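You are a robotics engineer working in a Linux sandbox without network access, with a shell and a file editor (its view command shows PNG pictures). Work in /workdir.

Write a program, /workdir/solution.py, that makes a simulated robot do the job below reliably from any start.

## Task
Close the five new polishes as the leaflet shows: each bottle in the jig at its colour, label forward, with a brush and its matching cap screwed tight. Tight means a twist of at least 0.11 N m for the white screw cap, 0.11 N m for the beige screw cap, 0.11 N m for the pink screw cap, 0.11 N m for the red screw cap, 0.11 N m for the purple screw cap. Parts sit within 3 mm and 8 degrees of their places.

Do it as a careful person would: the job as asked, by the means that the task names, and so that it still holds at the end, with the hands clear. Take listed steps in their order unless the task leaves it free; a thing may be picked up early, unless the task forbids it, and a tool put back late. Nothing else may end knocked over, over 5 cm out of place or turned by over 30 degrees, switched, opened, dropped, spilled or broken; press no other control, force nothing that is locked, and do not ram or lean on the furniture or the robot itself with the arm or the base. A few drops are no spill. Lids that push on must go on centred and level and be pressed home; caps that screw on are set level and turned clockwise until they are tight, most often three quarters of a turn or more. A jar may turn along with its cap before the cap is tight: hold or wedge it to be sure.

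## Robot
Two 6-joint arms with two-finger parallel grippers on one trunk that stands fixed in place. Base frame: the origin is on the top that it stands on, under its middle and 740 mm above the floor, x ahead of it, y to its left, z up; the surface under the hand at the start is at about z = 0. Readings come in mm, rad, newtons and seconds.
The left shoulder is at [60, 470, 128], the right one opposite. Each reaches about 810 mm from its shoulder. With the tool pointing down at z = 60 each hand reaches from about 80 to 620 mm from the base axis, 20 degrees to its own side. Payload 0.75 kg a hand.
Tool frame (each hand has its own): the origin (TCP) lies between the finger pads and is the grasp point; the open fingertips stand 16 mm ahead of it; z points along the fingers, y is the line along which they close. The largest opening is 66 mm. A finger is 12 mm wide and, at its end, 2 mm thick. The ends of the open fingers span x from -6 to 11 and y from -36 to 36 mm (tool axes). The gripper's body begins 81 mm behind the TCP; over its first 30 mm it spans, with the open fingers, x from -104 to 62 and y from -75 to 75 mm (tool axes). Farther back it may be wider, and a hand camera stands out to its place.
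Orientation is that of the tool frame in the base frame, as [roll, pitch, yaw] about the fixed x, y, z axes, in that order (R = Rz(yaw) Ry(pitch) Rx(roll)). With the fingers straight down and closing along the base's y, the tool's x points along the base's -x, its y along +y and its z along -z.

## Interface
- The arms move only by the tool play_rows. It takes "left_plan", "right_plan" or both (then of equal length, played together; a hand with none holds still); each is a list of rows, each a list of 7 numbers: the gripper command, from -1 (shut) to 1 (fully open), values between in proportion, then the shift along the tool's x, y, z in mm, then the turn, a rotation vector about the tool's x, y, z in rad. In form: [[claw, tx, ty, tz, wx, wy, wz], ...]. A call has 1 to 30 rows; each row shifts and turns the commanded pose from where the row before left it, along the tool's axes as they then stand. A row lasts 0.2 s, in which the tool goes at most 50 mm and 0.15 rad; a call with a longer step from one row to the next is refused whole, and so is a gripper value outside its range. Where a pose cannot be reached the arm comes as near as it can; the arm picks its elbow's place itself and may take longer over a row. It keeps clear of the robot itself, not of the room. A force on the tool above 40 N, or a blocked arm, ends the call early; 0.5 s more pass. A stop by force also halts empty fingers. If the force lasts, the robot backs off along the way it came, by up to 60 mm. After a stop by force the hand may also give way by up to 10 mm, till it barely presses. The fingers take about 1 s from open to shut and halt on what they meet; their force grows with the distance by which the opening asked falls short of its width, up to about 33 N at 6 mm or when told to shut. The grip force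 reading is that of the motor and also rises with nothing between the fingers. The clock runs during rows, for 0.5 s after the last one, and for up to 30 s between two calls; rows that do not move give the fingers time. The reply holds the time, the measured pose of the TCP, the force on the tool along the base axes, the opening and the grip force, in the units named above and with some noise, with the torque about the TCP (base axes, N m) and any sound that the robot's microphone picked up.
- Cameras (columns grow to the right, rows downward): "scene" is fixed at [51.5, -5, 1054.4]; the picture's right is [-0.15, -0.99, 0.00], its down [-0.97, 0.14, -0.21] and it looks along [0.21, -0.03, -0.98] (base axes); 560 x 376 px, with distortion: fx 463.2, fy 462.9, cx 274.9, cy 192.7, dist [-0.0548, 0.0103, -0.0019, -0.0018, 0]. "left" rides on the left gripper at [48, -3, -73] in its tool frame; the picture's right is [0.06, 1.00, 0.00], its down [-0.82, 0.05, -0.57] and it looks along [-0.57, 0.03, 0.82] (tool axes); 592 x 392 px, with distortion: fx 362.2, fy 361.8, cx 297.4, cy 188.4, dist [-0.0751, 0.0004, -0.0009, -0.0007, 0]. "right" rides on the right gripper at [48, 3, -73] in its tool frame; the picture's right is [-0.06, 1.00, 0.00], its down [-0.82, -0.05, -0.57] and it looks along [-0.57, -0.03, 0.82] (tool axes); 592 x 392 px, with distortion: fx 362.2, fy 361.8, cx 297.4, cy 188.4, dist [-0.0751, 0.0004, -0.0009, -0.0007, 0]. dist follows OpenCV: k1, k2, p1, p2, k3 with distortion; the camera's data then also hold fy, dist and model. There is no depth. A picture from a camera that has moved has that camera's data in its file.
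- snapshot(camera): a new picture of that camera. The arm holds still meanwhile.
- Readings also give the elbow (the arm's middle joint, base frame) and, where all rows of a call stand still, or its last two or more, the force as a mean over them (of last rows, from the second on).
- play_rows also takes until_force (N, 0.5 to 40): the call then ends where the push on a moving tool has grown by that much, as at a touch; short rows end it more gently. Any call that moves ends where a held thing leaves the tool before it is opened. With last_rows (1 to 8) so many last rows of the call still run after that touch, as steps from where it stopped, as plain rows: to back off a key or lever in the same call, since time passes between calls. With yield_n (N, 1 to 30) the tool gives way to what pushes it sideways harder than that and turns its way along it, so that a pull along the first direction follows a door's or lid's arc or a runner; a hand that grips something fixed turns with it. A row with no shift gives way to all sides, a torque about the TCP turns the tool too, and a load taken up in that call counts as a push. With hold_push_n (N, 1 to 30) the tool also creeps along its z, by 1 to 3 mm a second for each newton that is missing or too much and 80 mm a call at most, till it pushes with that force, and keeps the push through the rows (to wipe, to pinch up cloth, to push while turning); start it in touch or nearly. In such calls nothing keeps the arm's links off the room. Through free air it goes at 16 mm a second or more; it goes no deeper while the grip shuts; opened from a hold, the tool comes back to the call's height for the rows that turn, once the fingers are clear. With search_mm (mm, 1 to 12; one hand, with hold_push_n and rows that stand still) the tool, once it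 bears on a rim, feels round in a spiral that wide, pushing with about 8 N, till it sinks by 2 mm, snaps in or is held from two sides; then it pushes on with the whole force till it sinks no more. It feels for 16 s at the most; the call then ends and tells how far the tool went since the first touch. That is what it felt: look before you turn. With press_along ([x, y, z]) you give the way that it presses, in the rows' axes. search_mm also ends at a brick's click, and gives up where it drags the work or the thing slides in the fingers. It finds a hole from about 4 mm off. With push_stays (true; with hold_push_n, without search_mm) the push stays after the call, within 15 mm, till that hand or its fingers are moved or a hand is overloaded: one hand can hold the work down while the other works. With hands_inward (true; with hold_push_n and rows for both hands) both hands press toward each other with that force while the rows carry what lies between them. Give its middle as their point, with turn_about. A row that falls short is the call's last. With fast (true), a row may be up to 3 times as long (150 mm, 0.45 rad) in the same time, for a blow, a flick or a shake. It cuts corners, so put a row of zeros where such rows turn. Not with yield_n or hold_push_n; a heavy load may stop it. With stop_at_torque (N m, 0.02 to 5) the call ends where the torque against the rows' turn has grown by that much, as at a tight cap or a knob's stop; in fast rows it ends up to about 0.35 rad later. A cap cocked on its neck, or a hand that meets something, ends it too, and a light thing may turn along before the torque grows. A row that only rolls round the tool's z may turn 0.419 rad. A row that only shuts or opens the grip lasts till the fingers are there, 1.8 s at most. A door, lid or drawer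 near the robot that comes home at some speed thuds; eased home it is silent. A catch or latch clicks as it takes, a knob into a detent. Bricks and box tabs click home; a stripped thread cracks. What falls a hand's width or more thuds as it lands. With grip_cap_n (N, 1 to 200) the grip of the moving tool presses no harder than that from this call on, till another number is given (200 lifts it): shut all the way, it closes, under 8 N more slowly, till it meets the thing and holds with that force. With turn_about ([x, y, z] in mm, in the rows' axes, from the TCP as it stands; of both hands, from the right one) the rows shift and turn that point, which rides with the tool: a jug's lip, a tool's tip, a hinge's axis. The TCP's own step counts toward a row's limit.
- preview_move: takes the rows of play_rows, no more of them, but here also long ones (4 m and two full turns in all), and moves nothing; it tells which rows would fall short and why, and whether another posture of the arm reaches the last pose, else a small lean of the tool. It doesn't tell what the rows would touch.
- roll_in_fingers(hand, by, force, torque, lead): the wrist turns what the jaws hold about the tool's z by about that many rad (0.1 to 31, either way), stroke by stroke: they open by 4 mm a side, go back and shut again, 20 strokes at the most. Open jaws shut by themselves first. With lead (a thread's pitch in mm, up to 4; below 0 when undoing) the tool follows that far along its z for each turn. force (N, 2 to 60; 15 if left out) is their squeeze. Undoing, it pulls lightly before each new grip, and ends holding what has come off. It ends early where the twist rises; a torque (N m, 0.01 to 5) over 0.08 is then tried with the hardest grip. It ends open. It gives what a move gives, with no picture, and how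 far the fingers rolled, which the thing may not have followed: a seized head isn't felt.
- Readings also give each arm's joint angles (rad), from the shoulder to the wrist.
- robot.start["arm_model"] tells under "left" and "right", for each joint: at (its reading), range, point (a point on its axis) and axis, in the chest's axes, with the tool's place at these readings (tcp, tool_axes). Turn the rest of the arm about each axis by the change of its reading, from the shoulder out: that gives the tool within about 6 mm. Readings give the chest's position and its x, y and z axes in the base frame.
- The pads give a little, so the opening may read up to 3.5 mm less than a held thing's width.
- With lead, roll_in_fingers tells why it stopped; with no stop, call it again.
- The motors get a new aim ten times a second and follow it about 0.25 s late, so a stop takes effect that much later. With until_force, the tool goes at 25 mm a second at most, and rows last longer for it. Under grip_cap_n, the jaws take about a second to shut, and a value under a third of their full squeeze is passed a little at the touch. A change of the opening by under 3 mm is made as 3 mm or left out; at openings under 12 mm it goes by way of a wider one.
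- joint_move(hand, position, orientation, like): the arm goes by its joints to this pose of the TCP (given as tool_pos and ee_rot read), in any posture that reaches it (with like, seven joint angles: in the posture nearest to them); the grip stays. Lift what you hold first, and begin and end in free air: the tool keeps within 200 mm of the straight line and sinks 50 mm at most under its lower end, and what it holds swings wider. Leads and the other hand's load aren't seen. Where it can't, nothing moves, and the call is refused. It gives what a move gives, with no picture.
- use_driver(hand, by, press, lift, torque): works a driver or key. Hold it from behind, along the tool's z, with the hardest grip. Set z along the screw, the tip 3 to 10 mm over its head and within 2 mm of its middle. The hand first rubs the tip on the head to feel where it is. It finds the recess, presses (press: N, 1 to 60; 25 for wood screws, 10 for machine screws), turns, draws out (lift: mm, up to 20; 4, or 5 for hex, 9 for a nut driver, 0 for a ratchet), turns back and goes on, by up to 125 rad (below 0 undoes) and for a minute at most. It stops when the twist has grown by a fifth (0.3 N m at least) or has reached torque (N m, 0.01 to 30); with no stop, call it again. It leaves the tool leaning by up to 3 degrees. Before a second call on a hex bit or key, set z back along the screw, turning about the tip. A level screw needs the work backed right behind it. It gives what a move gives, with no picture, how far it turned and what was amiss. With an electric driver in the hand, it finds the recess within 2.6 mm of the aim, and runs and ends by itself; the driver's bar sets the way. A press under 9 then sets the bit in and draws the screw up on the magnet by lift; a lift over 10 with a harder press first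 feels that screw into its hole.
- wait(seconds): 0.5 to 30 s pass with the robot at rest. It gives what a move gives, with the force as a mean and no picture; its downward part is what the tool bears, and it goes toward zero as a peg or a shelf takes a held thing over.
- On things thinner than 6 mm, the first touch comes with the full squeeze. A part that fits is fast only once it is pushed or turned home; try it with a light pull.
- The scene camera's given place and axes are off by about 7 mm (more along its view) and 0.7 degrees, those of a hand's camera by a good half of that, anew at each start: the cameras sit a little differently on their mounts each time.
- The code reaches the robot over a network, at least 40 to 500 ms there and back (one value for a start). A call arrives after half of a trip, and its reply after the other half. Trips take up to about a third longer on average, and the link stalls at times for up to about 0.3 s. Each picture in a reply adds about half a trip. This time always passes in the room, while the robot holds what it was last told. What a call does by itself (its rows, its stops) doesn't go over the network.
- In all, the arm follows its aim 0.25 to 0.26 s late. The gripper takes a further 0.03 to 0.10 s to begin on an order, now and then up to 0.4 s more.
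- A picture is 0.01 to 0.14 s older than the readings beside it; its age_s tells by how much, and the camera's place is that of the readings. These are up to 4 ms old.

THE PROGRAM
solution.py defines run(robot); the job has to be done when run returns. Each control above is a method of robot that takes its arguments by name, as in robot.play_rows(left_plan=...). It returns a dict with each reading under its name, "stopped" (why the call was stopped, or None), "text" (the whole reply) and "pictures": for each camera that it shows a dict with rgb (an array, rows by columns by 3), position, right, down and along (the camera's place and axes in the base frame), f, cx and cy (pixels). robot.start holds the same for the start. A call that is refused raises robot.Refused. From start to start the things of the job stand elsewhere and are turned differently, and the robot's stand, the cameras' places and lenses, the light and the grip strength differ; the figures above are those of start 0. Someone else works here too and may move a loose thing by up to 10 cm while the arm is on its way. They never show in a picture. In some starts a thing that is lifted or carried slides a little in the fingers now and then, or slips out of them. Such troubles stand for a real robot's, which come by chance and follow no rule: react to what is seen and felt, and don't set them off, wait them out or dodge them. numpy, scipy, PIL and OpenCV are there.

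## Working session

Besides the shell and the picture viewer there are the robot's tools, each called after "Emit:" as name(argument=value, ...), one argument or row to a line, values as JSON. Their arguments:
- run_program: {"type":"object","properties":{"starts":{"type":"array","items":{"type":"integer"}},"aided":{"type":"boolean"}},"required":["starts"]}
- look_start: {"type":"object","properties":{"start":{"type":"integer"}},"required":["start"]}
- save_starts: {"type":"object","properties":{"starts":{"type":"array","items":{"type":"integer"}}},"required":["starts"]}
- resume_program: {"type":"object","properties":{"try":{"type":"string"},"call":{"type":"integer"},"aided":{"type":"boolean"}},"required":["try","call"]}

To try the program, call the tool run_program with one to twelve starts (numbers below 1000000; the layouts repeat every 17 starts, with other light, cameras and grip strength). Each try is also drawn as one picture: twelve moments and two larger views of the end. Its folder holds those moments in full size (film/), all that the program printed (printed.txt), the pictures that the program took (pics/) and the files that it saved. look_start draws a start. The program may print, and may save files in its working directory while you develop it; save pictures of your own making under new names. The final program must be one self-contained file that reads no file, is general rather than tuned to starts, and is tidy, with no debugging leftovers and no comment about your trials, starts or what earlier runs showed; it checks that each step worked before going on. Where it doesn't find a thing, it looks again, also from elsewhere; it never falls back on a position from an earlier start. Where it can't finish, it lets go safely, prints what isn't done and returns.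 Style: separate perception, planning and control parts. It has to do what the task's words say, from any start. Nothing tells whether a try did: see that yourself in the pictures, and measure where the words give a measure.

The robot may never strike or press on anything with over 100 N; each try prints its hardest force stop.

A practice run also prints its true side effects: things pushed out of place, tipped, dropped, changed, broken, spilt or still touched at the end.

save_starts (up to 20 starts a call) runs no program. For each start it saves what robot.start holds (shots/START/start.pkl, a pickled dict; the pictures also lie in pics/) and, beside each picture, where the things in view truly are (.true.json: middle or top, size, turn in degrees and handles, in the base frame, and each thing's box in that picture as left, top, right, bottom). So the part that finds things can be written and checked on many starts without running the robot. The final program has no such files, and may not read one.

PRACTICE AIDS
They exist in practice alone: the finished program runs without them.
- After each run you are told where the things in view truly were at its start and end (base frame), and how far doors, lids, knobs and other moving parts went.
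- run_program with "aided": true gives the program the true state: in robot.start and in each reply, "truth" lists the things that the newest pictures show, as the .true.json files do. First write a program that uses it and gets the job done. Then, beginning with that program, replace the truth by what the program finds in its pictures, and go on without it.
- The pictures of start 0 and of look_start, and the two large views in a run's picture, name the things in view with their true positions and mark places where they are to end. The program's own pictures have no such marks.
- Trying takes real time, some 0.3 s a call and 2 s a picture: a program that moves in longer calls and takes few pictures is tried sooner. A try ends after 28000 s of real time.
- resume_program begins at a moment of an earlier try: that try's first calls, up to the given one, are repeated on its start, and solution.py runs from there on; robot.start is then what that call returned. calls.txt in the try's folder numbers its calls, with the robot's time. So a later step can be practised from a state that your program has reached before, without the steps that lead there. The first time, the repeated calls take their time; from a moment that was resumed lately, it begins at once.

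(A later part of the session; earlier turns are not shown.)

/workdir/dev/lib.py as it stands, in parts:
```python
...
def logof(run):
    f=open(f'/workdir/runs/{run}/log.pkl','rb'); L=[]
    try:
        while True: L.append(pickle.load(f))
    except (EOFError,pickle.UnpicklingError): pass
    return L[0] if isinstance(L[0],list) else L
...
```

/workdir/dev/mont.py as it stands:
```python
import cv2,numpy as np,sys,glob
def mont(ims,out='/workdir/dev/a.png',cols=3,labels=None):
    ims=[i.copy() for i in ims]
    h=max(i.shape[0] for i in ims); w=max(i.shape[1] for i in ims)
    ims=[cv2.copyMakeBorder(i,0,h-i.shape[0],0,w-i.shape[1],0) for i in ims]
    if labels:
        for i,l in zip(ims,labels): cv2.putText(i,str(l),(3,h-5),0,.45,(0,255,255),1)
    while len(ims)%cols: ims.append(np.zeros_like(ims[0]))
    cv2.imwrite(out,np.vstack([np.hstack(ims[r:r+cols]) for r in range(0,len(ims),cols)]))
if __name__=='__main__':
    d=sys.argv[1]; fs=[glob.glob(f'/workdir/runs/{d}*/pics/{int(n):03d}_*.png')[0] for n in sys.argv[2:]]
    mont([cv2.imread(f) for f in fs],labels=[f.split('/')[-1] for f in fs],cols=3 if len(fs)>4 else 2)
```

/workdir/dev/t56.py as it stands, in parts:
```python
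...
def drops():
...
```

```bash
cd /workdir/dev; cat src/g_arm.py src/h_watch.py
```

```text
# ======================================================================================================================
# Control: one arm
# ======================================================================================================================

class Setback(Exception):
    """A step did not go as planned; the job looks again and tries anew."""


class Arm:
    """Moves one hand to true poses, making up for the friction in its joints."""

    STIR = np.array([0.001, 0.003, 0.002, 0.002, 0.002, 0.003])     # smaller steps do not count as a joint's motion
    LEEWAYS = np.array([0.2, 0.2, 1.2, 0.014, 0.014, 0.014])      # shifts and turns that matter equally when steering
    TOUCH = 7.0                                                     # N; friction alone reads as less than this

    def __init__(self, robot, hand):
        self.robot, self.hand, self.reply = robot, hand, robot.start
        self.model = ArmModel(hand, inverse(self.read_pose()) @ camera_pose(robot.start["pictures"][hand]))
        self.aim = self.q               # where the joints are told to be
        self.trend = np.zeros(6)        # the way each joint went last
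        self.driven = np.zeros(6, bool)
        self.width = self.opening

    def read_pose(self):
        axes = Rotation.from_euler("xyz", self.reply[self.hand + "_ee_rot"]).as_matrix()
        return make_pose(axes, self.reply[self.hand + "_tool_pos"])

    @property
    def q(self):
        return backward(self.hand, self.read_pose())

    @property
    def pose(self):
        return self.model.tool(self.q)

    @property
    def opening(self):
        return self.reply[self.hand + "_opening"]

    @property
    def push(self):
        """The force in N with which the hand presses down."""
        return self.reply.get(self.hand + "_mean force", self.reply[self.hand + "_force"])[Z]

    @property
    def twist(self):
        """The torque in N m that the wrist exerts about the tool's axis."""
        return -float(np.dot(self.reply[self.hand + "_moment"], self.read_pose()[:3, Z]))

    def play(self, steps, rest=0, **options):
        """Play rows (shift and turn in the tool's axes) and some still ones; return why they stopped, if they did."""
        claw = float(np.clip(self.width / 33 - 1, -1, 1))
        rows = [[claw, *map(float, step)] for step in list(steps) + [np.zeros(6)] * rest]
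        for first in range(0, len(rows), 30):
            try:
                self.reply = self.robot.play_rows(**{self.hand + "_plan": rows[first:first + 30]}, **options)
            except self.robot.Refused as refusal:
                self.aim = self.q
                raise Setback(f"a move was refused: {refusal}") from None
            if self.reply["stopped"] or "out of reach" in self.reply["text"]:
                self.aim = self.q
                return self.reply["stopped"] or "out of reach"
        return None

    def command(self, aims, rest):
        """Send the joints' aims through these values, the first of which is the present one."""
        poses = forward(self.hand, np.array(aims))[1]
        steps = gap(inverse(poses[:-1]) @ poses[1:], np.eye(4))
        parts = np.ceil(np.maximum(np.linalg.norm(steps[:, :3], axis=1) / 49, np.linalg.norm(steps[:, 3:], axis=1) / 0.148))
        if parts.max() > 1:
            finer = [np.linspace(a, b, int(max(n, 1)) + 1)[1:] for a, b, n in zip(aims, aims[1:], parts)]
            return self.command([aims[0], *np.vstack(finer)], rest)
        self.aim = aims[-1]
        stopped = self.play(steps, rest)
        if stopped:
            raise Setback(f"the {self.hand} arm was stopped: {stopped}")

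    def drive(self, targets, rest):
        """Go through joint angles, each joint's aim leading it by as much as its friction takes."""
        if np.isnan(targets).any():
            raise Setback("a pose is out of reach")
        before, aims = self.q, [self.aim]
        lead, self.driven = self.aim - before, np.zeros(6, bool)
        for q in targets:
            moves = np.abs(q - before) > self.STIR
            self.trend, before = np.where(moves, np.sign(q - before), self.trend), np.where(moves, q, before)
            self.driven |= moves
            lead = np.where(self.driven, self.trend * slack(q), lead)
            aims.append(q + lead)
        self.command(aims, rest)

    def learn(self):
        """After a move through free air, take what friction does not explain for an offset of the joints."""
        q = self.q
        lead = self.aim - q
        self.aim = q + np.clip(lead + 0.7 * self.driven * (self.trend * slack(q) - lead), -slack(q), slack(q))

    def follow(self, path, rest=2):
        """Go through true tool poses in free air."""
        self.drive(self.model.joints(np.asarray(path)), rest)
        self.learn()

    def steer(self, goal, point):
        """Step toward a goal so that a point of the tool gets to its place.

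        Shoulder and elbow are hard to reverse by a known amount, so a slight tilt of the wrist is preferred to that.
        """
        q, exact = self.q, self.model.joints(goal)
        if not np.isnan(exact).any():
            effect = gap(self.model.tool(exact + 1e-4 * np.eye(6)) @ shift(*point), goal @ shift(*point)) / 1e-4
            effect, heavy = effect.T / self.LEEWAYS[:, None], self.trend * [0, 1, 1, 0, 0, 0]
            onward = lsq_linear(effect, effect @ (exact - q), (np.where(heavy > 0, 0, -1), np.where(heavy < 0, 0, 1)), "bvls")
            if onward.cost < 1.0:
                exact = q + onward.x
        self.drive([exact], rest=2)

    def offset(self, goal, point):
        """Where a point of the tool is, from its place in the goal."""
        return (apply(self.pose, point) - apply(goal, point))[0]

    def centre(self, goal, point, within):
        """Without changing its height, bring a point of the tool over its place in the goal."""
        level = shift(z=self.offset(goal, point)[Z]) @ goal
        trail=[]
        for tries in range(5):
            offset = self.offset(level, point)
            trail.append(f"{np.hypot(*offset[:2]):.1f}/{offset[Z]:.1f}")
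            if np.hypot(*offset[:2]) < within * (1 + tries / 5):
                break
            self.steer(level, point)
            self.learn()
        if len(trail)>1: say('   centre',*trail)

    def descend(self, goal, point, until=0.0, step=6.0):
        """Lower a point of the tool straight toward its place, till it is this high over it or borne; return its height."""
        level = height = self.offset(goal, point)[Z]
        trail=[]
        while height > until + 0.9 and height - level < (2.5 if self.push > self.TOUCH else 9):
            asked = max((height - until) / np.ceil((height - until) / step), 2)
            level -= asked
            self.steer(shift(z=level) @ goal, point)
            before, height = height, self.offset(goal, point)[Z]
            trail.append(f"{np.hypot(*self.offset(goal,point)[:2]):.1f}/{height:.1f}({height-level:+.1f},{self.push:.0f}N)")
            if before - height > asked / 2 and self.push < self.TOUCH:
                self.learn()
                level = height
        say('   descend',until,*trail,np.degrees(gap(goal,self.pose)[3:]).round(1))
        return height

    def relax(self):
        """Stop pressing on whatever the hand touches."""
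        self.command([self.aim, self.q], rest=2)

    def rise(self, height):
        """Go straight up, as far as the arm reaches."""
        path = line(self.pose, shift(z=height) @ self.pose, 10)
        reached = np.cumprod(joint_room(self.model.joints(path)) > -0.05).astype(bool)
        if reached.any():
            self.follow(path[reached])

    def jaws(self, width):
        if abs(width - self.width) > 0.5:
            self.width = width
            self.play([], rest=4)

    def snap(self):
        return View(self.robot.snapshot(camera=self.hand)["pictures"][self.hand], self.model, self.opening)

    def roll(self, angle, step, lead=0.0, rest=0, **options):
        """Turn about the tool's axis alone, advancing by the lead for each turn."""
        count = max(1, int(np.ceil(abs(angle) / step)))
        row = np.array([0, 0, lead / (2 * np.pi), 0, 0, 1]) * angle / count
        self.aim = backward(self.hand, forward(self.hand, self.aim)[1] @ shift(z=row[Z] * count) @ turn(Z, angle))
        return self.play([row] * count, rest, **options)


# ======================================================================================================================
# Control: moving about and looking
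# ======================================================================================================================

SEEN = {BOTTLES: 0.6, BRUSHES: 0.55, CAPS: 0.7}     # the likeness from which a part counts as seen
OVER_ALL = box(shift(), (1200, 1400, 124))          # the space that loose parts may fill


class Robot:
    """Both arms, of which one works while the other waits at its side."""

    def __init__(self, robot, scene):
        self.scene = scene
        self.arms = [Arm(robot, hand) for hand in HANDS]
        self.waiting = set()

    def arm_of(self, model):
        return next(arm for arm in self.arms if arm.model is model)

    def nearest_first(self, point):
        return sorted(self.arms, key=lambda arm: np.linalg.norm(point[:2] - SHOULDER[arm.hand][:2]))

    def go(self, arm, goal, load=None, left_out=()):
        """Move a hand through free air; False if there is no free way."""
        body = np.vstack([hand_spheres(max(arm.opening, arm.width))] + ([] if load is None else [load]))
        path = route(arm.model, arm.pose, goal, body, self.scene.obstacles(*left_out))
        if path is None:
            say('   no route',arm.hand,arm.pose[:3,3],goal[:3,3])
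            return False
        self.waiting.discard(arm)
        arm.follow(path, rest=3)
        return True

    def park(self, arm):
        if arm not in self.waiting:
            if not self.go(arm, shift(250, 0.93 * SHOULDER[arm.hand][Y], 220) @ attitude(0, 0)):
                raise Setback(f"the {arm.hand} arm finds no way to its side")
            self.waiting.add(arm)

    def make_way(self, arm):
        for other in self.arms:
            if other is not arm:
                self.park(other)

    def usable(self, arm, tools):
        """Which of these poses an open hand may take to look from."""
        obstacles = self.scene.obstacles() + [OVER_ALL]
        return ((joint_room(arm.model.joints(tools)) > 0.12)
                & (clearance(arm.model, tools, hand_spheres(66), obstacles) > 12))

    def look_from(self, arm, tools):
        """A picture from the first of these poses that the arm can get to, or None."""
        for tool in tools[self.usable(arm, tools)][:3]:
            self.make_way(arm)
            if self.go(arm, tool):
                arm.jaws(66)
                return arm.snap()
        return None

    def overview(self, point, arm=None, far=300):
        """A picture of the table around a point, or None."""
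        for arm in [arm] if arm else self.nearest_first(point):
            outward = bearing(point - SHOULDER[arm.hand])
            view = self.look_from(arm, viewpoints(arm.model, point, outward + np.array([0, 0.6, -0.6, 1.5, -1.5]),
                                                  np.radians([-20, -10, 0, -30, 15]), [far, far - 50]))
            if view:
                return view
        return None


class Watch:
    """Keeps the scene true to the table by looking with the hand cameras."""

    SURVEY = ((330, 390), (330, 240), (330, 80), (220, 0), (110, 80), (110, 240), (220, 160), (200, 390))
    WIDER = ((420, 0), (420, 160), (450, 320), (400, 480), (20, 160), (20, 300), (240, 500))
    # Views of the jig: how far along it, the heading against the way from the shoulder, the lean (degrees), the range.
    CALIBRATION = ((-70, -70, -15, 200), (70, -70, 15, 240), (0, -35, 35, 220), (0, 0, -25, 300), (-70, 0, 0, 190),
                   (70, 10, -10, 190), (0, 35, 25, 260), (70, 70, -15, 200), (-70, 70, 15, 220), (0, 130, 0, 220))

    def __init__(self, robot, scene):
        self.robot, self.scene = robot, scene
        self.sightings = []

    def sweep(self, places):
        """Pictures of these places, mirrored for the right arm."""
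        views = [self.robot.overview(np.array([x, np.sign(SHOULDER[arm.hand][Y]) * y, 0.0]), arm)
                 for arm in self.robot.arms for x, y in places]
        return [view for view in views if view]

    def sight_jig(self, view):
        """Improve the calibration by a view, if the jig shows in it."""
        view.update()
        fit = find_jig(view, self.scene.jig)
        if fit:
            self.sightings.append((view, inverse(view.pose) @ fit.pose, fit.information))
            self.scene.jig, misfits = calibrate(self.sightings, fit.pose if self.scene.jig is None else self.scene.jig)
            say('  jig',view.model.hand,round(fit.quality,2),misfits[-1].round(1))

    def calibrate(self):
        for arm in self.robot.arms:
            side = np.sign(SHOULDER[arm.hand][Y])
            for along, heading, lean, far in self.CALIBRATION:
                target = apply(self.scene.jig, [along, 0, JIG_SIZE[Z]])[0]
                headings = bearing(target - SHOULDER[arm.hand]) + side * np.radians(heading) * np.array([1, 0.6])
                view = self.robot.look_from(arm, viewpoints(arm.model, target, headings,
                                                            np.radians([lean, lean / 2, 0, 15, 30]), [far, far + 40]))
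                if view:
                    self.sight_jig(view)
                    yield view
        while True:
            self.scene.jig, misfits = calibrate(self.sightings, self.scene.jig)
            if misfits.max() < 5:
                break
            say('  outlier',misfits.max())
            self.sightings.pop(np.argmax(misfits))
        say('CAL',{a.hand:a.model.errors.tolist() for a in self.robot.arms})
        if any(sum(view.model is arm.model for view, _, _ in self.sightings) < 5 for arm in self.robot.arms):
            raise Setback("the jig was not seen often enough to calibrate the arms")

    def map_scene(self):
        """Survey the table, calibrate both arms on the jig, and find all things."""
        scene, views = self.scene, []
        for places in (self.SURVEY, self.WIDER):
            views += self.sweep(places)
            for view in views:
                self.sight_jig(view)
            if scene.jig is not None:
                break
        else:
            raise Setback("the jig was not found")
        for view in views:
            view.update()
        scene.leaflet = find_leaflet(views)
        views += list(self.calibrate())
        for view in views:
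            view.update()
        scene.leaflet, scene.rack = find_leaflet(views), find_rack(views)
        if scene.leaflet is None or scene.rack is None:
            views += self.sweep(self.WIDER)
            scene.leaflet, scene.rack = find_leaflet(views), find_rack(views)
        if scene.leaflet is None or scene.rack is None:
            raise Setback("the leaflet or the brush rack was not found")
        for brush, hole in zip(scene.brushes, HOLES):
            brush.pose, brush.sunk = scene.rack @ shift(*hole), BRUSHES.entry
        for pair in zip(scene.bottles, scene.caps):
            self.recognise(views, pair)
        self.sightings.clear()
        for part in scene.parts:
            if part.pose is None:
                self.search(part, required=False)
        scene.no_room = [column(*part.middle[:2], 60, BOARD_TOP) for part in scene.bottles if part.pose is not None]
        scene.mapped = True
        say('MAP jig',scene.jig[:2,3],np.degrees(bearing(scene.jig[:3,X])),'leaflet',scene.leaflet[:2,3],'rack',scene.rack[:2,3])

    def recognise(self, views, parts):
        """Look for parts of one colour in these views, wherever no other part is known to be."""
        others = [other.middle for other in self.scene.parts if other.pose is not None and other not in parts]
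        spots = [spot for spot in colour_spots(views, parts[0].colour) if self.scene.is_open_ground(spot)]
        options = []
        for part in parts:
            fits = [(pose, like) for pose, like in (fit_part(views, part, spot) for spot in spots) if like > SEEN[part.kind]]
            options.append([(None, 0.0)] + [(pose, like) for pose, like in fits if all(
                np.linalg.norm((pose @ part.kind.middle)[:3, 3] - other) > 18 for other in others)])

        def worth(choice):
            middles = [(pose @ part.kind.middle)[:3, 3] for part, (pose, _) in zip(parts, choice) if pose is not None]
            apart = all(np.linalg.norm(a - b) > 18 for a, b in itertools.combinations(middles, 2))
            return apart * sum(like for _, like in choice)

        for part, (pose, like) in zip(parts, max(itertools.product(*options), key=worth)):
            if pose is not None:
                part.pose, part.sunk, part.views, part.oriented = pose, -1.0, [], False
                say('  found',part,part.middle,round(like,2))
        return all(part.pose is not None for part in parts)

    def search(self, part, required=True):
        """Look for a part around where it was last seen, then all over the table."""
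        near = [] if part.last is None else [part.last + [x, y, 0] for x, y in ((0, 0), (90, 0), (-90, 0), (0, 90), (0, -90))]
        everywhere = [np.array([x, side * y, 0.0]) for x, y in self.SURVEY + self.WIDER for side in (1, -1)]
        if part.last is not None:
            everywhere.sort(key=lambda point: np.linalg.norm(point - part.last))
        for point in near + everywhere:
            view = self.robot.overview(point * [1, 1, 0], far=260)
            if view and self.recognise([view], [part]):
                return
        if required:
            raise Setback(f"the {part} was not found")

    def lose(self, part):
        if part.pose is not None:
            say('  LOST',part,part.middle)
            part.last = part.middle
        part.pose, part.views, part.pocket, part.sunk, part.oriented = None, [], None, -1.0, False

    def follow_up(self, part, view):
        """Add a view to what is known of a loose part. False if the part is not where it was thought to be."""
        views = best_views(part.views, part.middle, 3) + [view]
        if len(part.views) >= 2 or part.sunk > 0:
            pose, _ = refit(views, part, part.pose)
        else:
            pose, _ = fit_part(views, part, part.middle)
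        alone, like = (None, 0.0) if pose is None else refit([view], part, pose, slide=1.5)
        say('  follow',part,len(part.views),None if pose is None else (gap(pose@part.kind.middle,part.pose@part.kind.middle)[:3],gap(alone,pose)*[1,1,1,57,57,57]),round(like,2))
        if like < SEEN[part.kind] or np.linalg.norm(gap(alone @ part.kind.middle, pose @ part.kind.middle)[:3]) > 2.5:
            return False
        part.pose = pose
        part.views.append(view)
        if part.kind is BRUSHES:
            part.oriented = True
        elif not part.oriented or len(part.views) <= 2:
            evidence = face_evidence(part, part.views, self.blinds(part))
            part.pose = telling_faces(part)[np.argmax(evidence)][0]
            part.oriented = np.diff(np.sort(evidence)[-2:])[0] > 1.35
            say('  evidence',part,evidence,part.oriented)
        return True

    def blinds(self, part):
        """What may hide a part from a camera."""
        return self.scene.furniture() + self.scene.bodies(part)

    def observe(self, view, target):
        """Follow the target and the loose parts around it in a new view. False if one of them has been moved."""
        in_place = True
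        for part in self.scene.parts:
            if part.pose is None or part.pocket is not None or part.kind is BRUSHES and part is not target:
                continue
            top = apply(part.pose, [0, 0, 0.6 * part.kind.height])
            plain = (view.shows(apply(part.pose, part.outline[:, POINT])).mean() > 0.9 and view.scale(part.middle) > 1.1
                     and unhidden(view.eye, top + circle(9, 0, 6), self.blinds(part)))
            if (part is target or plain) and not self.follow_up(part, view):
                if part is target or cover(view, part, part.pose)[1] < 0.2:
                    in_place = False
                    self.lose(part)
                    self.recognise([view], [part])
        return in_place

    def close_view(self, part):
        """A picture of a part from where it tells most that is not yet known, or None."""
        blinds, faces = self.blinds(part), []
        if not part.oriented and part.kind is not BRUSHES:
            evidence = face_evidence(part, part.views, blinds)
            faces = [face for (_, face), known in zip(telling_faces(part), evidence) if known > -1.4]
        earlier = [unit(view.eye - part.middle) for view in part.views]
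        top = apply(part.pose, [0, 0, (max(part.sunk, 0) + part.kind.height) / 2])[0]
        for arm in self.robot.nearest_first(top):
            tools = viewpoints(arm.model, top, np.arange(0, 6.28, np.pi / 8), np.radians([-25, -10, 5, 20, 30]), [165, 190, 220])
            tools = tools[self.robot.usable(arm, tools)]
            eyes = (tools @ arm.model.lens)[:, :3, 3]
            worth = [sum(legibility(part, eye, face, blinds) for face in faces)
                     + min([1.0] + [np.linalg.norm(unit(eye - top) - way) / 0.7 for way in earlier])
                     + 2.0 * unhidden(eye, top + circle(7, 0, 4), blinds) - np.linalg.norm(eye - top) / 150 for eye in eyes]
            effort = np.abs(arm.model.joints(tools) - arm.q).max(1)
            view = self.robot.look_from(arm, tools[np.argsort(0.06 * effort - np.array(worth))])
            if view:
                return view
        return None

    def study(self, part):
        """Look at a loose part until its pose, and which way round it is, are sure."""
        for _ in range(6):
            if part.pose is None:
                self.search(part)
            if part.oriented and len(part.views) >= 2:
                return
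            view = self.close_view(part)
            if view is None:
                break
            self.observe(view, part)
        part.views = []
        raise Setback(f"the {part} could not be made out")
```

```bash
cd /workdir/dev; cat src/i_hands.py src/j_job.py; cat lib.py; cat exp2.py exp4.py; cat t56.py t57.py t58.py
```

```text
# ======================================================================================================================
# Control: taking, setting and screwing
# ======================================================================================================================

def receiver(kind, pocket):
    """The outline, in the jig's frame, of what takes a part of this kind at a pocket."""
    def placed(outline, sunk, seat):
        return outline[outline[:, Z] > sunk] + np.r_[POCKETS[pocket, :2], seat, np.zeros(10)]

    if kind is BOTTLES:
        return JIG
    neck = placed(BOTTLE, 30, BOTTLES.seat)
    return neck if kind is BRUSHES else np.vstack([neck, placed(BRUSH, BRUSHES.entry, BRUSHES.seat)])


class Handling:
    """What the hands do with the parts."""

    def __init__(self, robot, watch, scene):
        self.robot, self.watch, self.scene = robot, watch, scene
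        self.arm = self.part = self.hold = None     # the working arm, what it holds, and that part's pose in the tool

    def has_grip(self, arm, kind):
        return -3.8 < arm.opening - kind.width < 1.5

    def take(self, move):
        part, kind, arm = move.part, move.part.kind, self.robot.arm_of(move.model)
        self.robot.make_way(arm)
        self.arm = arm
        if not self.robot.go(arm, shift(z=STANDOFF) @ part.pose @ move.grip):
            raise Setback(f"there is no free way to the {part}")
        arm.jaws(kind.width + LEEWAY)
        pinch = (PAD, 0, TIP - 5)
        for height in (STANDOFF, 24):
            if height < STANDOFF:
                arm.descend(part.pose @ move.grip, pinch, height, step=12)
            before = part.pose
            if not self.watch.observe(arm.snap(), part) or np.abs(gap(part.pose, before)[3:]).max() > 0.4:
                raise Setback(f"something was moved near the {part}")
        goal = part.pose @ move.grip
        arm.model.mishaps.append(goal)
        arm.centre(goal, pinch, 1.5)
        if arm.descend(goal, pinch) > 3:
            raise Setback(f"the hand does not get down to the {part}")
        arm.centre(goal, pinch, 1.2)
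        arm.jaws(0)
        say('  gripped',part,arm.opening,gap(arm.pose,goal)*[1,1,1,57,57,57])
        if not self.has_grip(arm, kind):
            arm.jaws(kind.width + LEEWAY)
            part.views = []
            raise Setback(f"the fingers missed the {part}")
        arm.model.mishaps.pop()
        at_pinch = shift(z=kind.pinches[0][0])
        planned, found = inverse(move.grip) @ at_pinch, inverse(arm.pose) @ part.pose @ at_pinch
        self.part, self.hold = part, nudge(planned, gap(found, planned) * [1, 0, 1, 0, 1, 0]) @ inverse(at_pinch)
        depth = max(part.sunk, 0)
        self.watch.lose(part)
        arm.rise(max(depth + 14, 30))
        self.hold = self.check_hold(arm.snap())

    def check_hold(self, view):
        """Make sure that the part is still in the fingers, and see how it sits there."""
        part = self.part
        if not self.has_grip(self.arm, part.kind):
            raise Setback(f"the {part} slipped out of the fingers")
        hold, like, slid = fit_held(view, part, self.hold)
        at=shift(z=part.kind.pinches[0][0])
        say('  HOLD',part,gap(hold@at,self.hold@at)*[1,1,1,57,57,57],round(like,2),self.hold[:3].ravel().round(4).tolist())
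        if slid:
            say('  SLID')
            self.hold = hold
        view.hide(silhouette(view, part, view.tool @ hold))
        return hold

    def aim(self, view, goal, pocket):
        """The goal as the picture shows it."""
        if pocket is None:
            return goal
        fit = fit_outline([view], receiver(self.part.kind, pocket), self.scene.jig,
                          trust([1.0, 1.0, 0.4, 0.02, 0.02, 0.02]), (5, 3, 2, 1.3))
        say('  AIM',gap(fit.pose,self.scene.jig)[:3],round(fit.quality,2),round(fit.shown,2))
        if fit.quality < 0.35:
            return goal
        return shift(*gap(fit.pose, self.scene.jig)[:2]) @ goal

    def set(self, goal, pocket):
        """Set the held part at the goal: in its place at a pocket or, with none, on the table."""
        arm, part, kind = self.arm, self.part, self.part.kind
        entry = 0.0 if pocket is None else kind.entry
        goals = twins(kind, goal)
        worth = ease(arm.model, goals @ inverse(self.hold), kind, self.scene.obstacles())
        goal, high = goals[np.argmax(worth)], max(STANDOFF, entry + 14)
        if not np.isfinite(worth.max()) or not self.robot.go(arm, shift(z=high) @ goal @ inverse(self.hold),
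                                                             held_spheres(kind, self.hold)):
            raise Setback(f"there is no free way for the {part}")
        for height in (entry + 12, entry + 4, entry + 4):
            view = arm.snap()
            hold = self.check_hold(view)
            tool, foot = self.aim(view, goal, pocket) @ inverse(hold), hold[:3, 3]
            offset = arm.offset(tool, foot)
            say('  over',height,offset)
            if np.hypot(*offset[:2]) < 0.8 and offset[Z] < entry + 6:
                break
            arm.descend(tool, foot, height, step=9 if height > entry + 4 else 5)
            arm.centre(tool, foot, 0.7 if height < entry + 12 else 1.5)
        left = arm.descend(tool, foot)
        if left > 3.5:
            arm.relax()
            arm.rise(entry + 12 - left)
            raise Setback(f"the {part} does not go in")
        arm.relax()
        arm.jaws(kind.width + LEEWAY)
        part.pose, part.pocket, part.oriented = goal, pocket, pocket is not None
        part.sunk = -1.0 if pocket is None or kind is CAPS else entry
        self.part = None
        arm.rise(STANDOFF)
        if pocket is not None:
            self.check_seat(part, arm.snap())

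    def check_seat(self, part, view):
        pose, like = refit([view], part, part.pose, slide=2.0, tilt=3.0)
        at=shift(z=(max(part.sunk,0)+part.kind.height)/2)
        say('  SEAT',part,gap(pose@at,part.pose@at)*[1,1,1,57,57,57],round(like,2))

    def screw(self, cap):
        """Turn a cap that has been set on its bottle until it is tight."""
        seat = self.scene.seat(CAPS, cap.pocket)
        sweeps = [(arm, *screwing_sweep(arm.model, seat, self.scene.obstacles(cap))) for arm in self.robot.nearest_first(seat[:3, 3])]
        arm, start, span = max(sweeps, key=lambda sweep: sweep[2] + 0.3 * (sweep[0] is self.arm and sweep[2] > 0
                                                                          and sweep[0].model.joints(sweep[1])[2] > 0.7))
        if span < 0.5:
            raise Setback(f"no hand can turn the {cap}")
        self.robot.make_way(arm)
        self.arm = arm
        if not self.robot.go(arm, shift(z=STANDOFF) @ start):
            raise Setback(f"there is no free way to the {cap}")
        arm.jaws(CAPS.width + LEEWAY + 2)
        self.check_seat(cap, arm.snap())
        turned, snug, pinch = 0.0, False, (0, 0, TIP - 5)
        arm.descend(start, pinch, 16, step=10)
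        arm.centre(start, pinch, 1.0)
        for stroke in range(int(3.2 * 2 * np.pi / span) + 2):
            arm.descend(start, pinch, 1.5 - min(turned * THREAD_PITCH / (2 * np.pi), CAPS.seat - TIGHT_SEAT))
            arm.centre(start, pinch, 1.2 if stroke else 0.8)
            arm.jaws(0)
            if not self.has_grip(arm, CAPS):
                raise Setback(f"the fingers missed the {cap}")
            begin = arm.q[5]
            snug = snug or arm.roll(span, 0.12, THREAD_PITCH, stop_at_torque=0.1) is not None
            say('  stroke',arm.hand,round(arm.q[5]-begin,2),arm.pose[:3,3]-start[:3,3],round(arm.twist,2),arm.reply[arm.hand+'_force'],arm.opening,snug)
            if snug:
                cap.tight = self.tighten(arm, begin + span + 0.1)
            turned += arm.q[5] - begin
            arm.jaws(CAPS.width + LEEWAY + 2)
            if cap.tight:
                break
            arm.roll(begin - arm.q[5], 0.4, rest=1)
        say('  SCREWED',cap,cap.tight,round(turned/6.283,2))
        cap.pose = shift(z=TIGHT_SEAT - CAPS.seat) @ seat
        arm.rise(STANDOFF)
        self.check_seat(cap, arm.snap())
        if not cap.tight:
            raise Setback(f"the {cap} does not get tight")

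    def tighten(self, arm, limit):
        """Turn on in small steps, up to this angle of the wrist; True once the twist is well over what is asked."""
        twists, best = [0.0] * 3, 0.0
        while arm.q[5] < limit and len(twists) < 21 and best < 0.2:
            arm.roll(0.05, 0.05, THREAD_PITCH, rest=1)
            twists.append(arm.twist)
            best = max(best, np.mean(twists[-3:]))
        say('   creep',np.array(twists[3:]))
        return best >= (0.2 if len(twists) < 21 else 0.16)

    def recover(self):
        """After a setback, get the working hand clear."""
        arm, part = self.arm, self.part
        if arm is None:
            return
        if part is not None and not self.has_grip(arm, part.kind):
            part.last, self.part = arm.pose[:3, 3], None
        if self.part is None and arm.width < 1:
            arm.jaws(arm.opening + LEEWAY + 2)
        if arm.pose[Z, 3] < 125:
            arm.rise(125 - arm.pose[Z, 3])


# ======================================================================================================================
# The job
# ======================================================================================================================

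class Job:
    """The leaflet's steps in their order: all bottles, all brushes, then the caps."""

    TRIES = 5

    def __init__(self, robot):
        self.scene = Scene()
        self.robot = Robot(robot, self.scene)
        self.watch = Watch(self.robot, self.scene)
        self.handling = Handling(self.robot, self.watch, self.scene)
        self.models = [arm.model for arm in self.robot.arms]

    def plan(self, parts, pocket):
        """The best next move that brings one of these parts to the pocket."""
        goal = self.scene.seat(parts[0].kind, pocket)
        planners = [Planner(self.models, self.scene, part) for part in parts if part.pose is not None]
        moves = [move for move in (planner.move(goal) for planner in planners) if move]
        if not any(move.worth > 1.85 for move in moves):
            moves += [move for move in (planner.detour(goal) for planner in planners[:1]) if move]
        if not moves:
            raise Setback(f"no hand can bring the {parts[0]} to its place")
        return max(moves, key=lambda move: move.worth - 0.5 * (not move.final))

    def bring(self, parts, pocket):
        """One move of one of these parts toward the pocket."""
        handling = self.handling
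        if handling.part is None:
            part = parts[0] if len(parts) == 1 or all(part.pose is None for part in parts) else self.plan(parts, pocket).part
            self.watch.study(part)
            self.move = self.plan([part], pocket)
            say('MOVE',part,pocket,self.move.model.hand,np.degrees(np.arcsin(np.clip(self.move.grip[Z,X],-1,1))).round(),np.degrees(np.arccos(-0.99999*self.move.grip[Z,Z])).round(),np.degrees(np.arccos(-0.99999*(part.pose@self.move.grip)[Z,Z])).round(),self.move.final,round(self.move.worth,1),part.middle)
            handling.take(self.move)
        handling.set(self.move.goal, pocket if self.move.final else None)

    def persist(self, step, done):
        for _ in range(self.TRIES):
            if done():
                return
            try:
                step()
            except Setback as setback:
                pass
                say('SETBACK',setback)
                self.handling.recover()
        if not done():
            say('SKIP')
            if self.handling.part is not None:
                raise Setback("too many setbacks")

    def pockets(self, hand):
        """The pockets, those far from this arm first."""
        return sorted(range(5), key=lambda i: -np.linalg.norm(self.scene.seat(BOTTLES, i)[:2, 3] - SHOULDER[hand][:2]))

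    def work(self):
        scene = self.scene
        self.watch.map_scene()
        for pocket in self.pockets("left"):
            bottle = scene.bottles[pocket]
            self.persist(lambda: self.bring([bottle], pocket), lambda: bottle.pocket is not None)
        for pocket in [i for i in self.pockets("right") if scene.bottles[i].pocket is not None]:
            self.persist(lambda: self.bring([brush for brush in scene.brushes if brush.pocket is None], pocket),
                         lambda: any(brush.pocket == pocket for brush in scene.brushes))
        for pocket in [i for i in self.pockets("right") if any(brush.pocket == i for brush in scene.brushes)]:
            cap = scene.caps[pocket]
            self.persist(lambda: self.bring([cap], pocket) if cap.pocket is None else self.handling.screw(cap), lambda: cap.tight)


def run(robot):
    job = Job(robot)
    try:
        job.work()
    except Setback as setback:
        print("not finished:", setback)
        say('GIVE UP',setback)
    for arm in job.robot.arms:
        job.robot.park(arm)
import glob,pickle,os,sys,time
_src=''.join(open(f).read() for f in sorted(glob.glob('/workdir/dev/src/[a-z]_*.py')) if 'shapes0' not in f)
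exec(compile(_src,'sol','exec'))
open('/tmp/sol','w').write(_src)
from mont import mont
np.set_printoptions(precision=2,suppress=True,linewidth=200)
RUNS=['012_start0','012_start15']+[f'013_start{s}' for s in (1,2,4,5,7,9,11,12,13,14,16)]
def rpose(r,h): return make_pose(Rotation.from_euler('xyz',r[h+'_ee_rot']).as_matrix(),r[h+'_tool_pos'])
def say(*a): print(*a)
def dec(p): return p if p['rgb'].ndim==3 else {**p,'rgb':cv2.imdecode(p['rgb'],1)}
def logof(run):
    f=open(f'/workdir/runs/{run}/log.pkl','rb'); L=[]
    try:
        while True: L.append(pickle.load(f))
    except (EOFError,pickle.UnpicklingError): pass
    return L[0] if isinstance(L[0],list) else L
def outof(run): return open(f'/workdir/runs/{run}/out.txt').read()
def calof(run):
    import ast,re
    return {h:np.array(e) for h,e in ast.literal_eval(re.findall(r'CAL (.*)',outof(run))[-1]).items()}
class Run:
    def __init__(s,run):
        s.name=run; s.L=logof(run); st=s.L[0][2]; s.out=outof(run)
        s.M={h:ArmModel(h,inverse(rpose(st,h))@camera_pose(st['pictures'][h])) for h in HANDS}
        for h,e in calof(run).items(): s.M[h].set_errors(e)
        s.snaps=[i for i,(n,k,r) in enumerate(s.L) if n=='snapshot']
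        for i in s.snaps[:36:3]: s.view(i)
        import re
        m=re.search(r'MAP jig \[(.*?)\] (\S+)',s.out); s.jig=shift(*map(float,m.group(1).split()))@turn(Z,np.radians(float(m.group(2))))
    def view(s,i):
        h=s.L[i][1]['camera']; last=next(r for n,k,r in s.L[i::-1] if 'left_opening' in r)
        v=View(dec(s.L[i][2]['pictures'][h]),s.M[h],last[h+'_opening']); v.call=i; v.truth=s.L[i][2].get('truth'); return v
def load(run,cal=True):
    L=logof(run); s=L[0][2]
    M={h:ArmModel(h,inverse(rpose(s,h))@camera_pose(s['pictures'][h])) for h in HANDS}; V=[]; truth={}
    if cal and os.path.exists(f'/workdir/dev/cal/{run}.pkl'):
        for h,e in pickle.load(open(f'/workdir/dev/cal/{run}.pkl','rb')).items(): M[h].set_errors(e)
    for i,(n,k,r) in enumerate(L):
        if 'left_tool_pos' in r: last=r
        for t in r.get('truth',[]): truth[t['name']+(str(t['centre']) if 'brush' in t['name'] else '')]=t
        if n=='snapshot':
            for h,p in r['pictures'].items():
                if h!='scene': v=View(dec(p),M[h],last[h+'_opening']); v.tag=r.get('tag'); v.truth=r.get('truth'); v.call=i; V.append(v)
    return M,V,truth
def tpose(t,z=None): return shift(t['centre'][0],t['centre'][1],t['foot_top_z'][0] if z is None else z)@turn(Z,np.radians(t['yaw']))
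def crop(v,p,half,size=260,outline=None,pose=None,gamma=1,col=(0,255,0)):
    c=v.project(np.array(p,float)); s=size/(2*half*v.scale(np.array(p,float)))
    A=np.array([[s,0,size/2-s*c[0]],[0,s,size/2-s*c[1]]]); im=cv2.warpAffine(v.picture['rgb'][...,::-1],A,(size,size),flags=cv2.INTER_CUBIC)
    if gamma!=1: im=(255*(im/255.)**gamma).astype(np.uint8)
    if outline is not None:
        S=outline[facing(outline,apply(inverse(pose),v.pose[:3,3])[0])]
        for u in v.project(apply(pose,S[:,POINT]))*s+A[:,2]: cv2.circle(im,tuple(np.round(u).astype(int)),0 if size<400 else 1,col,-1)
    return im


import os as _os
_START=int(_os.getcwd().split('start')[-1])
def _drops(robot,place_bottles):
    rng=np.random.default_rng(_START)
    job=Job(robot); sc=job.scene; job.watch.map_scene(); H=job.handling
    todo=[]
    if place_bottles:
        for pocket in job.pockets("left"):
            bottle = sc.bottles[pocket]
            job.persist(lambda: job.bring([bottle], pocket), lambda: bottle.pocket is not None)
    else: todo+=[(b,i) for i,b in enumerate(sc.bottles)]
    todo+=[(b,i) for i,b in enumerate(sc.brushes)]+[(b,i) for i,b in enumerate(sc.caps)][:4]
    for part,pocket in todo:
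        try:
            job.watch.study(part); mv=job.plan([part],pocket); H.take(mv); arm=H.arm; kind=part.kind
            goals=twins(kind,mv.goal); worth=ease(arm.model,goals@inverse(H.hold),kind,sc.obstacles()); goal=goals[np.argmax(worth)]
            body=np.vstack([hand_spheres(arm.opening),held_spheres(kind,H.hold)])
            path=route(arm.model,arm.pose,shift(z=max(STANDOFF,kind.entry+14))@goal@inverse(H.hold),body,sc.obstacles())
            n=int(rng.integers(1,len(path)+1))
            if n>2: arm.follow(path[:n-2],rest=0)
            arm.width=kind.width+6; arm.follow(path[max(n-2,0):n],rest=4); H.part=None
            p=arm.pose[:3,3]; say('DROP',part,n,len(path),p); H.recover()
            name='polish brush' if kind is BRUSHES else COLOURS[part.colour]+(' bottle' if kind is BOTTLES else ' screw')
            known=[o.middle for o in sc.parts if o.pose is not None]
            c=None
            for dx,dy in ((0,0),(80,0),(-80,0),(0,90),(0,-90),(-160,0)):
                job.robot.overview(p*[1,1,0]+[dx,dy,0],far=260)
                ts=[t for t in _TRUTH['last'] if name in t['name'] and (kind is not BRUSHES or all(np.linalg.norm(np.array(t['centre'])-k)>14 for k in known))]
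                if ts: t=min(ts,key=lambda t:np.linalg.norm(t['centre']-p)); c=np.array(t['centre']); break
            if c is None: say('NOT SEEN'); continue
            say('FELL',part,t)
            part.pose=shift(*c)@turn(Y,np.radians(t.get('tilt',0)))@inverse(kind.middle); part.oriented=True; part.views=[]
            for k in range(3):
                v=job.watch.close_view(part)
                if v: part.views.append(v); say('CLOSE',part)
            part.views=[]; part.pocket=9
        except Setback as s:
            say('SETBACK',s); H.recover()
            if H.part is not None: H.arm.jaws(40); H.part=None
_plain=_run
def _run(robot):
    if _START>=1000: _drops(robot,_START>=2000)
    else: _plain(robot)


import os as _os
_START=int(_os.getcwd().split('start')[-1])
def _run(robot):
    rng=np.random.default_rng(_START)
    job=Job(robot); sc=job.scene; job.watch.map_scene(); H=job.handling
    pockets=[i for i in job.pockets("right") if sc.bottles[i].pose is not None and sc.bottles[i].middle[0]<600][-3:]
    for pocket in pockets:
        bottle = sc.bottles[pocket]
        job.persist(lambda: job.bring([bottle], pocket), lambda: bottle.pocket is not None)
    pockets=[i for i in pockets if sc.bottles[i].pocket is not None]
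    for pocket in pockets:
        job.persist(lambda: job.bring([b for b in sc.brushes if b.pocket is None], pocket), lambda: any(b.pocket == pocket for b in sc.brushes))
    n=_START
    for pocket in pockets:
        part=sc.caps[pocket]; kind=CAPS; entry=kind.entry
        try:
            for k in range(4):
                try:
                    job.watch.study(part); mv=job.plan([part],pocket); H.take(mv)
                    if mv.final: break
                    H.set(mv.goal,None)
                except Setback as s: say('SETBACK',s); H.recover()
                if H.part is not None: break
            if H.part is None: continue
            arm=H.arm
            goals=twins(kind,sc.seat(CAPS,pocket)); worth=ease(arm.model,goals@inverse(H.hold),kind,sc.obstacles()); goal=goals[np.argmax(worth)]
            if not job.robot.go(arm,shift(z=45)@goal@inverse(H.hold),held_spheres(kind,H.hold)): raise Setback('no route')
            for trial in range(8):
                a=rng.uniform(0,6.28); off=shift(1.1*np.cos(a),1.1*np.sin(a))
                for height in (entry + 10, entry + 4):
                    view = arm.snap(); hold = H.check_hold(view)
                    tool, foot = H.aim(view, goal, pocket) @ inverse(hold), hold[:3, 3]
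                    arm.descend(tool, foot, height, step=9); arm.centre(tool, foot, 0.8)
                arm.descend(tool, foot, 9)
                arm.centre(off@tool, foot, 0.7)
                level=height=arm.offset(tool,foot)[Z]
                while height>1.5 and height-level<3.5 and level>-6:
                    level-=2.5; before=height; arm.steer(shift(z=level)@off@tool,foot); height=arm.offset(tool,foot)[Z]
                    if before-height>1.5 and arm.push<5: level=min(height,level+1)
                if height>3:
                    S=n%4; n+=1; ax=arm.read_pose()[:3,:3].T; down=[float(x) for x in ax@[0,0,-1]]
                    o0=arm.offset(tool,foot); f0=arm.push; res=[]
                    def star(size,angle):
                        d=np.r_[ax@[size*np.cos(angle),size*np.sin(angle),0],0,0,0]
                        return [d/2,d/2]+[-d/2]*4+[d/2,d/2]
                    for k in range(3):
                        if S==0: arm.play([],rest=2,hold_push_n=3,search_mm=3,press_along=down); say(arm.reply['text'].split('\nt:')[0][:300] if not arm.reply['text'].startswith('t:') else arm.reply['text'][-300:])
                        elif S==3: arm.play(star(3.5,a+1+k*2.1),rest=1,hold_push_n=2,press_along=down)
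                        else: arm.play(star(3.5 if S==1 else 6,a+1+k*2.1),rest=1)
                        res.append((round(arm.offset(tool,foot)[Z],1),round(arm.push)))
                        if arm.offset(tool,foot)[Z]<o0[Z]-1.5: break
                    if S in (0,3): arm.aim=arm.q
                    left=arm.descend(tool,foot) if arm.offset(tool,foot)[Z]<o0[Z]-1.0 else arm.offset(tool,foot)[Z]
                    say('TRIAL',S,'lean',np.degrees(np.arcsin(np.clip(mv.grip[Z,X],-1,1))).round(),o0,round(f0),res,'left',round(left,1),arm.offset(tool,foot)[:2])
                else: say('TRIAL free',round(height,1))
                arm.relax()
                if trial<7: arm.rise(entry+13-arm.offset(tool,foot)[Z])
            arm.jaws(kind.width+LEEWAY); part.pose,part.pocket=goal,pocket; H.part=None; arm.rise(45); H.check_seat(part,arm.snap())
        except Setback as s:
            say('SETBACK',s); H.recover()
            if H.part is not None: H.arm.jaws(40); H.part=None
from lib import *
import re,ast
def drops():
    for run in ('018_start1000','018_start1002','018_start2001','018_start2002'):
        R=Run(run); lines=R.out.split('\n')
        for k,l in enumerate(lines):
            m=re.match(r'\[(\d+)\] FELL (.*?) (\{.*\})',l)
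            if m:
                close=[]
                for l2 in lines[k+1:k+8]:
                    if 'CLOSE' in l2: close.append(int(l2[1:l2.index(']')]))
                    elif 'MOVE' in l2 or 'follow' in l2: break
                yield R,int(m.group(1)),m.group(2),ast.literal_eval(m.group(3)),close
if __name__=='__main__':
    ims=[]
    for R,i,name,t,close in drops():
        if name==sys.argv[1] or sys.argv[1]=='odd' and name!='brush' and t['tilt'] not in (0,90,180):
            row=[crop(R.view(j),t['centre'],55,190) for j in ([i]+close)[:2]]
            while len(row)<2: row.append(0*row[0])
            im=np.hstack(row); cv2.putText(im,f"{R.name[9:]} {i} t{t['tilt']} z{t['centre'][2]:.0f}",(3,14),0,0.45,(0,160,0),1); ims.append(im)
    while len(ims)%4: ims.append(0*ims[0])
    cv2.imwrite('a.png',np.vstack([np.hstack(ims[j:j+4]) for j in range(0,len(ims),4)]))
from lib import *
import re
def scene_of(R):
    sc=Scene(); sc.jig=R.jig; sc.mapped=True
    V=[R.view(i) for i in R.snaps[:36]]
    sc.leaflet,sc.rack=find_leaflet(V),find_rack(V)
    return sc
if __name__=='__main__':
    R=Run('021_start10'); sc=scene_of(R); M=R.M['right']
    i=max(j for j in range(505) if R.L[j][0]=='play_rows'); q=backward('right',rpose(R.L[i][2],'right')); print(q,M.tool(q))
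    body=hand_spheres(22)
    for h in (0,20,40,60,90,120,160,210):
        t=shift(z=h)@M.tool(q); print(h,M.joints(t),clearance(M,t[None],body,sc.obstacles()),[round(float((distance(apply(t,body[:,:3]),o)-body[:,3]).min())) for o in sc.obstacles()])
from t57 import *
import ast
def case(run,call,h,pocket):
    R=Run(run); sc=scene_of(R); M=R.M[h]
    i=max(j for j in range(call) if R.L[j][0]=='play_rows'); q=backward(h,rpose(R.L[i][2],h))
    l=[l for l in R.out.split('\n') if 'HOLD' in l and int(l[1:l.index(']')])<=call][-1]
    hold=np.vstack([np.array(ast.literal_eval(l[l.rindex('['):])).reshape(3,4),[0,0,0,1]]); u,_,v=np.linalg.svd(hold[:3,:3]); hold[:3,:3]=u@v
    goals=twins(CAPS,sc.seat(CAPS,pocket)); worth=ease(M,goals@inverse(hold),CAPS,sc.obstacles()); goal=shift(z=45)@goals[np.argmax(worth)]@inverse(hold)
    body=np.vstack([hand_spheres(22),held_spheres(CAPS,hold)])
    return sc,M,M.tool(q),goal,body
if __name__=='__main__':
    sc,M,start,goal,body=case('021_start10',505,'right',3)
    print(M.joints(start),M.joints(goal),goal)
    for inward in (0,50,120):
      for h in (0,140,210):
        up=lambda p: shift(*(inward*unit((SHOULDER['right']-p[:3,3])*[1,1,0]))[:2],max(0,h-p[Z,3]))@p
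        a,b=up(start),up(goal); P=sweep(M,a,b,10)
        print(inward,h,M.joints(a),M.joints(b),[round(clearance(M,x,body,sc.obstacles()).min()) for x in (line(start,a,10),P,line(b,goal,10))],[round(float((distance(apply(P,body[:,:3]),o)-body[:,3]).min())) for o in sc.obstacles()][:3])
```

```bash
cd /workdir/dev; cat > t60.py <<'E'
from t56 import *
for R,i,name,t,close in drops(): print(R.name[9:],i,name,t['centre'],'tilt',t.get('tilt'),'yaw',t.get('yaw'),close)
E
python t60.py; ls ../runs | tail -40 | tr '\n' ' '; ls ../runs/017_start0; cat ../runs/017_start0/printed.txt | head -20
```

```text
1000 100 white bottle [183.0, 239.0, 34.0] tilt 0 yaw -171.0 [102, 104, 106]
1000 138 pink bottle [218.0, 220.0, 34.0] tilt 0 yaw -92.0 [140, 142, 144]
1000 170 red bottle [266.0, 47.0, 26.0] tilt 0 yaw -89.0 [174, 176, 178]
1000 226 brush [285.0, -85.0, 4.0] tilt 84 yaw -23.0 [228, 230, 232]
1000 255 brush [309.0, -44.0, 4.0] tilt 84 yaw -100.0 [259, 261, 263]
1000 288 brush [234.0, -156.0, 26.0] tilt 1 yaw -175.0 [290, 292, 294]
1000 318 brush [220.0, -211.0, 79.0] tilt 0 yaw -119.0 [320, 322, 324]
1000 358 white cap [225.0, -504.0, 16.0] tilt 180 yaw 29.0 [360, 362, 364]
1000 384 beige cap [211.0, -56.0, 29.0] tilt 49 yaw 143.0 [386, 388, 390]
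1000 413 red cap [65.0, -7.0, 11.0] tilt 90 yaw -66.0 [415, 417, 419]
1002 101 white bottle [225.0, 287.0, 34.0] tilt 0 yaw -86.0 [103, 105, 107]
1002 130 beige bottle [295.0, 256.0, 34.0] tilt 0 yaw -86.0 [132, 134, 136]
1002 158 pink bottle [267.0, 195.0, 26.0] tilt 0 yaw -78.0 [160, 162, 164]
1002 183 red bottle [305.0, 290.0, 34.0] tilt 0 yaw -89.0 [185, 187, 189]
1002 211 purple bottle [344.0, 68.0, 14.0] tilt 90 yaw -54.0 [215, 217, 219]
1002 243 brush [254.0, 122.0, 4.0] tilt 84 yaw -143.0 [245, 247, 249]
1002 274 brush [315.0, -23.0, 4.0] tilt 84 yaw -6.0 [278, 280, 282]
1002 305 brush [361.0, -108.0, 4.0] tilt 84 yaw 98.0 [307, 309, 311]
1002 334 brush [246.0, -111.0, 9.0] tilt 97 yaw 160.0 [336, 338, 340]
1002 363 brush [376.0, -104.0, 6.0] tilt 91 yaw 166.0 [365, 367, 369]
1002 388 white cap [185.0, -264.0, 19.0] tilt 90 yaw 45.0 [390, 392, 394]
1002 415 beige cap [129.0, -1.0, 11.0] tilt 90 yaw -70.0 [419, 421, 423]
1002 447 pink cap [194.0, -183.0, 19.0] tilt 90 yaw -61.0 [449, 451, 453]
1002 476 red cap [175.0, -54.0, 11.0] tilt 90 yaw 148.0 [478, 480, 482]
2001 267 brush [353.0, -292.0, 38.0] tilt 0 yaw -82.0 [269, 271, 273]
2001 295 brush [330.0, -153.0, 12.0] tilt 84 yaw -171.0 [297, 299, 301]
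2001 323 brush [233.0, -207.0, 12.0] tilt 84 yaw 169.0 [325, 327, 329]
2001 352 brush [353.0, -182.0, 38.0] tilt 0 yaw -90.0 [354, 356, 358]
2001 382 brush [478.0, -91.0, 4.0] tilt 84 yaw -179.0 [384, 386, 388]
2001 411 white cap [249.0, -141.0, 19.0] tilt 90 yaw 8.0 [413, 415, 417]
2001 439 beige cap [264.0, -62.0, 11.0] tilt 90 yaw -47.0 [441, 443, 445]
2001 472 pink cap [296.0, 194.0, 11.0] tilt 90 yaw 122.0 [474, 476, 478]
2001 503 red cap [135.0, -56.0, 11.0] tilt 90 yaw -166.0 [505, 507, 509]
2002 294 brush [225.0, -178.0, 12.0] tilt 84 yaw -42.0 [296, 298, 300]
2002 323 brush [258.0, -90.0, 20.0] tilt 129 yaw 44.0 [327, 329, 331]
2002 354 brush [226.0, -247.0, 12.0] tilt 84 yaw -47.0 [356, 358, 360]
2002 382 brush [389.0, 129.0, 4.0] tilt 84 yaw 90.0 [384, 386, 388]
2002 416 brush [324.0, 98.0, 4.0] tilt 84 yaw -169.0 [418, 420, 422]
2002 451 white cap [252.0, -105.0, 11.0] tilt 90 yaw 97.0 [453, 455, 457]
2002 477 beige cap [99.0, -326.0, 11.0] tilt 90 yaw -92.0 [479, 481, 483]
012_start0 012_start15 013_start1 013_start11 013_start12 013_start13 013_start14 013_start16 013_start2 013_start4 013_start5 013_start7 013_start9 014_start0 014_start5 015_start0 015_start1 016_start0 017_start0 017_start5 018_start1 018_start1000 018_start1002 018_start2 018_start2001 018_start2002 018_start3 018_start4 018_start6 018_start7 018_start9 019_start0 019_start4 020_start0 021_start1 021_start10 021_start12 021_start13 021_start3 021_start8 calls.txt
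film
film.png
log.pkl
out.txt
pics
printed.txt
solution.py
trying again: the pink bottle does not go in
solution.py:1739: RuntimeWarning: invalid value encountered in arccos
  say('MOVE',part,pocket,self.move.model.hand,np.degrees(np.arccos(-self.move.grip[Z,Z])).round(),np.degrees(np.arccos(-(part.pose@self.move.grip)[Z,Z])).round(),self.move.final,round(self.move.worth,1),part.middle)
trying again: the white bottle does not go in
trying again: something was moved near the white cap
trying again: the white cap does not go in
```

```bash
cd /workdir/dev; cat > t61.py <<'E'
from lib import *
import re
def final(run):
    L=logof(run); T={}
    for n,k,r in L:
        for t in r.get('truth',[]): T[t['name']]=t
    return T
for run in sys.argv[1:]:
    T=final(run)
    for n,t in T.items():
        if 'bottle' in n or 'jig' in n or 'cap' in n: print(run,n,{k:v for k,v in t.items() if k not in('name','box')})
E
python t61.py 018_start3 | cut -c1-260
```

```text
018_start3 capping jig {'centre': [250.0, 50.0, 12.0], 'size': [270.0, 72.0, 24.0], 'yaw': -90.0, 'tilt': 0, 'foot_top_z': [0.0, 24.0]}
018_start3 square white bottle {'centre': [256.0, 159.0, 36.0], 'size': [28.0, 28.0, 51.0], 'yaw': -90.0, 'tilt': 0, 'foot_top_z': [10.0, 61.0]}
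018_start3 square beige bottle {'centre': [256.0, 104.0, 36.0], 'size': [28.0, 28.0, 51.0], 'yaw': -92.0, 'tilt': 0, 'foot_top_z': [10.0, 61.0]}
018_start3 square pink bottle {'centre': [256.0, 50.0, 36.0], 'size': [28.0, 28.0, 51.0], 'yaw': -92.0, 'tilt': 0, 'foot_top_z': [10.0, 61.0]}
018_start3 square red bottle {'centre': [256.0, -5.0, 36.0], 'size': [28.0, 28.0, 51.0], 'yaw': -90.0, 'tilt': 0, 'foot_top_z': [10.0, 61.0]}
018_start3 square purple bottle {'centre': [256.0, -58.0, 36.0], 'size': [28.0, 28.0, 51.0], 'yaw': -92.0, 'tilt': 0, 'foot_top_z': [10.0, 61.0]}
018_start3 white screw cap {'centre': [256.0, 159.0, 65.0], 'size': [22.0, 22.0, 32.0], 'yaw': 177.0, 'tilt': 0, 'foot_top_z': [49.0, 81.0]}
018_start3 beige screw cap {'centre': [256.0, 104.0, 65.0], 'size': [22.0, 22.0, 32.0], 'yaw': 133.0, 'tilt': 0, 'foot_top_z': [49.0, 81.0]}
018_start3 pink screw cap {'centre': [256.0, 50.0, 65.0], 'size': [22.0, 22.0, 32.0], 'yaw': 175.0, 'tilt': 0, 'foot_top_z': [49.0, 81.0]}
018_start3 red screw cap {'centre': [256.0, -5.0, 65.0], 'size': [22.0, 22.0, 32.0], 'yaw': 20.0, 'tilt': 0, 'foot_top_z': [49.0, 81.0]}
018_start3 purple screw cap {'centre': [256.0, -58.0, 65.0], 'size': [22.0, 22.0, 32.0], 'yaw': 177.0, 'tilt': 0, 'foot_top_z': [49.0, 81.0]}
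```

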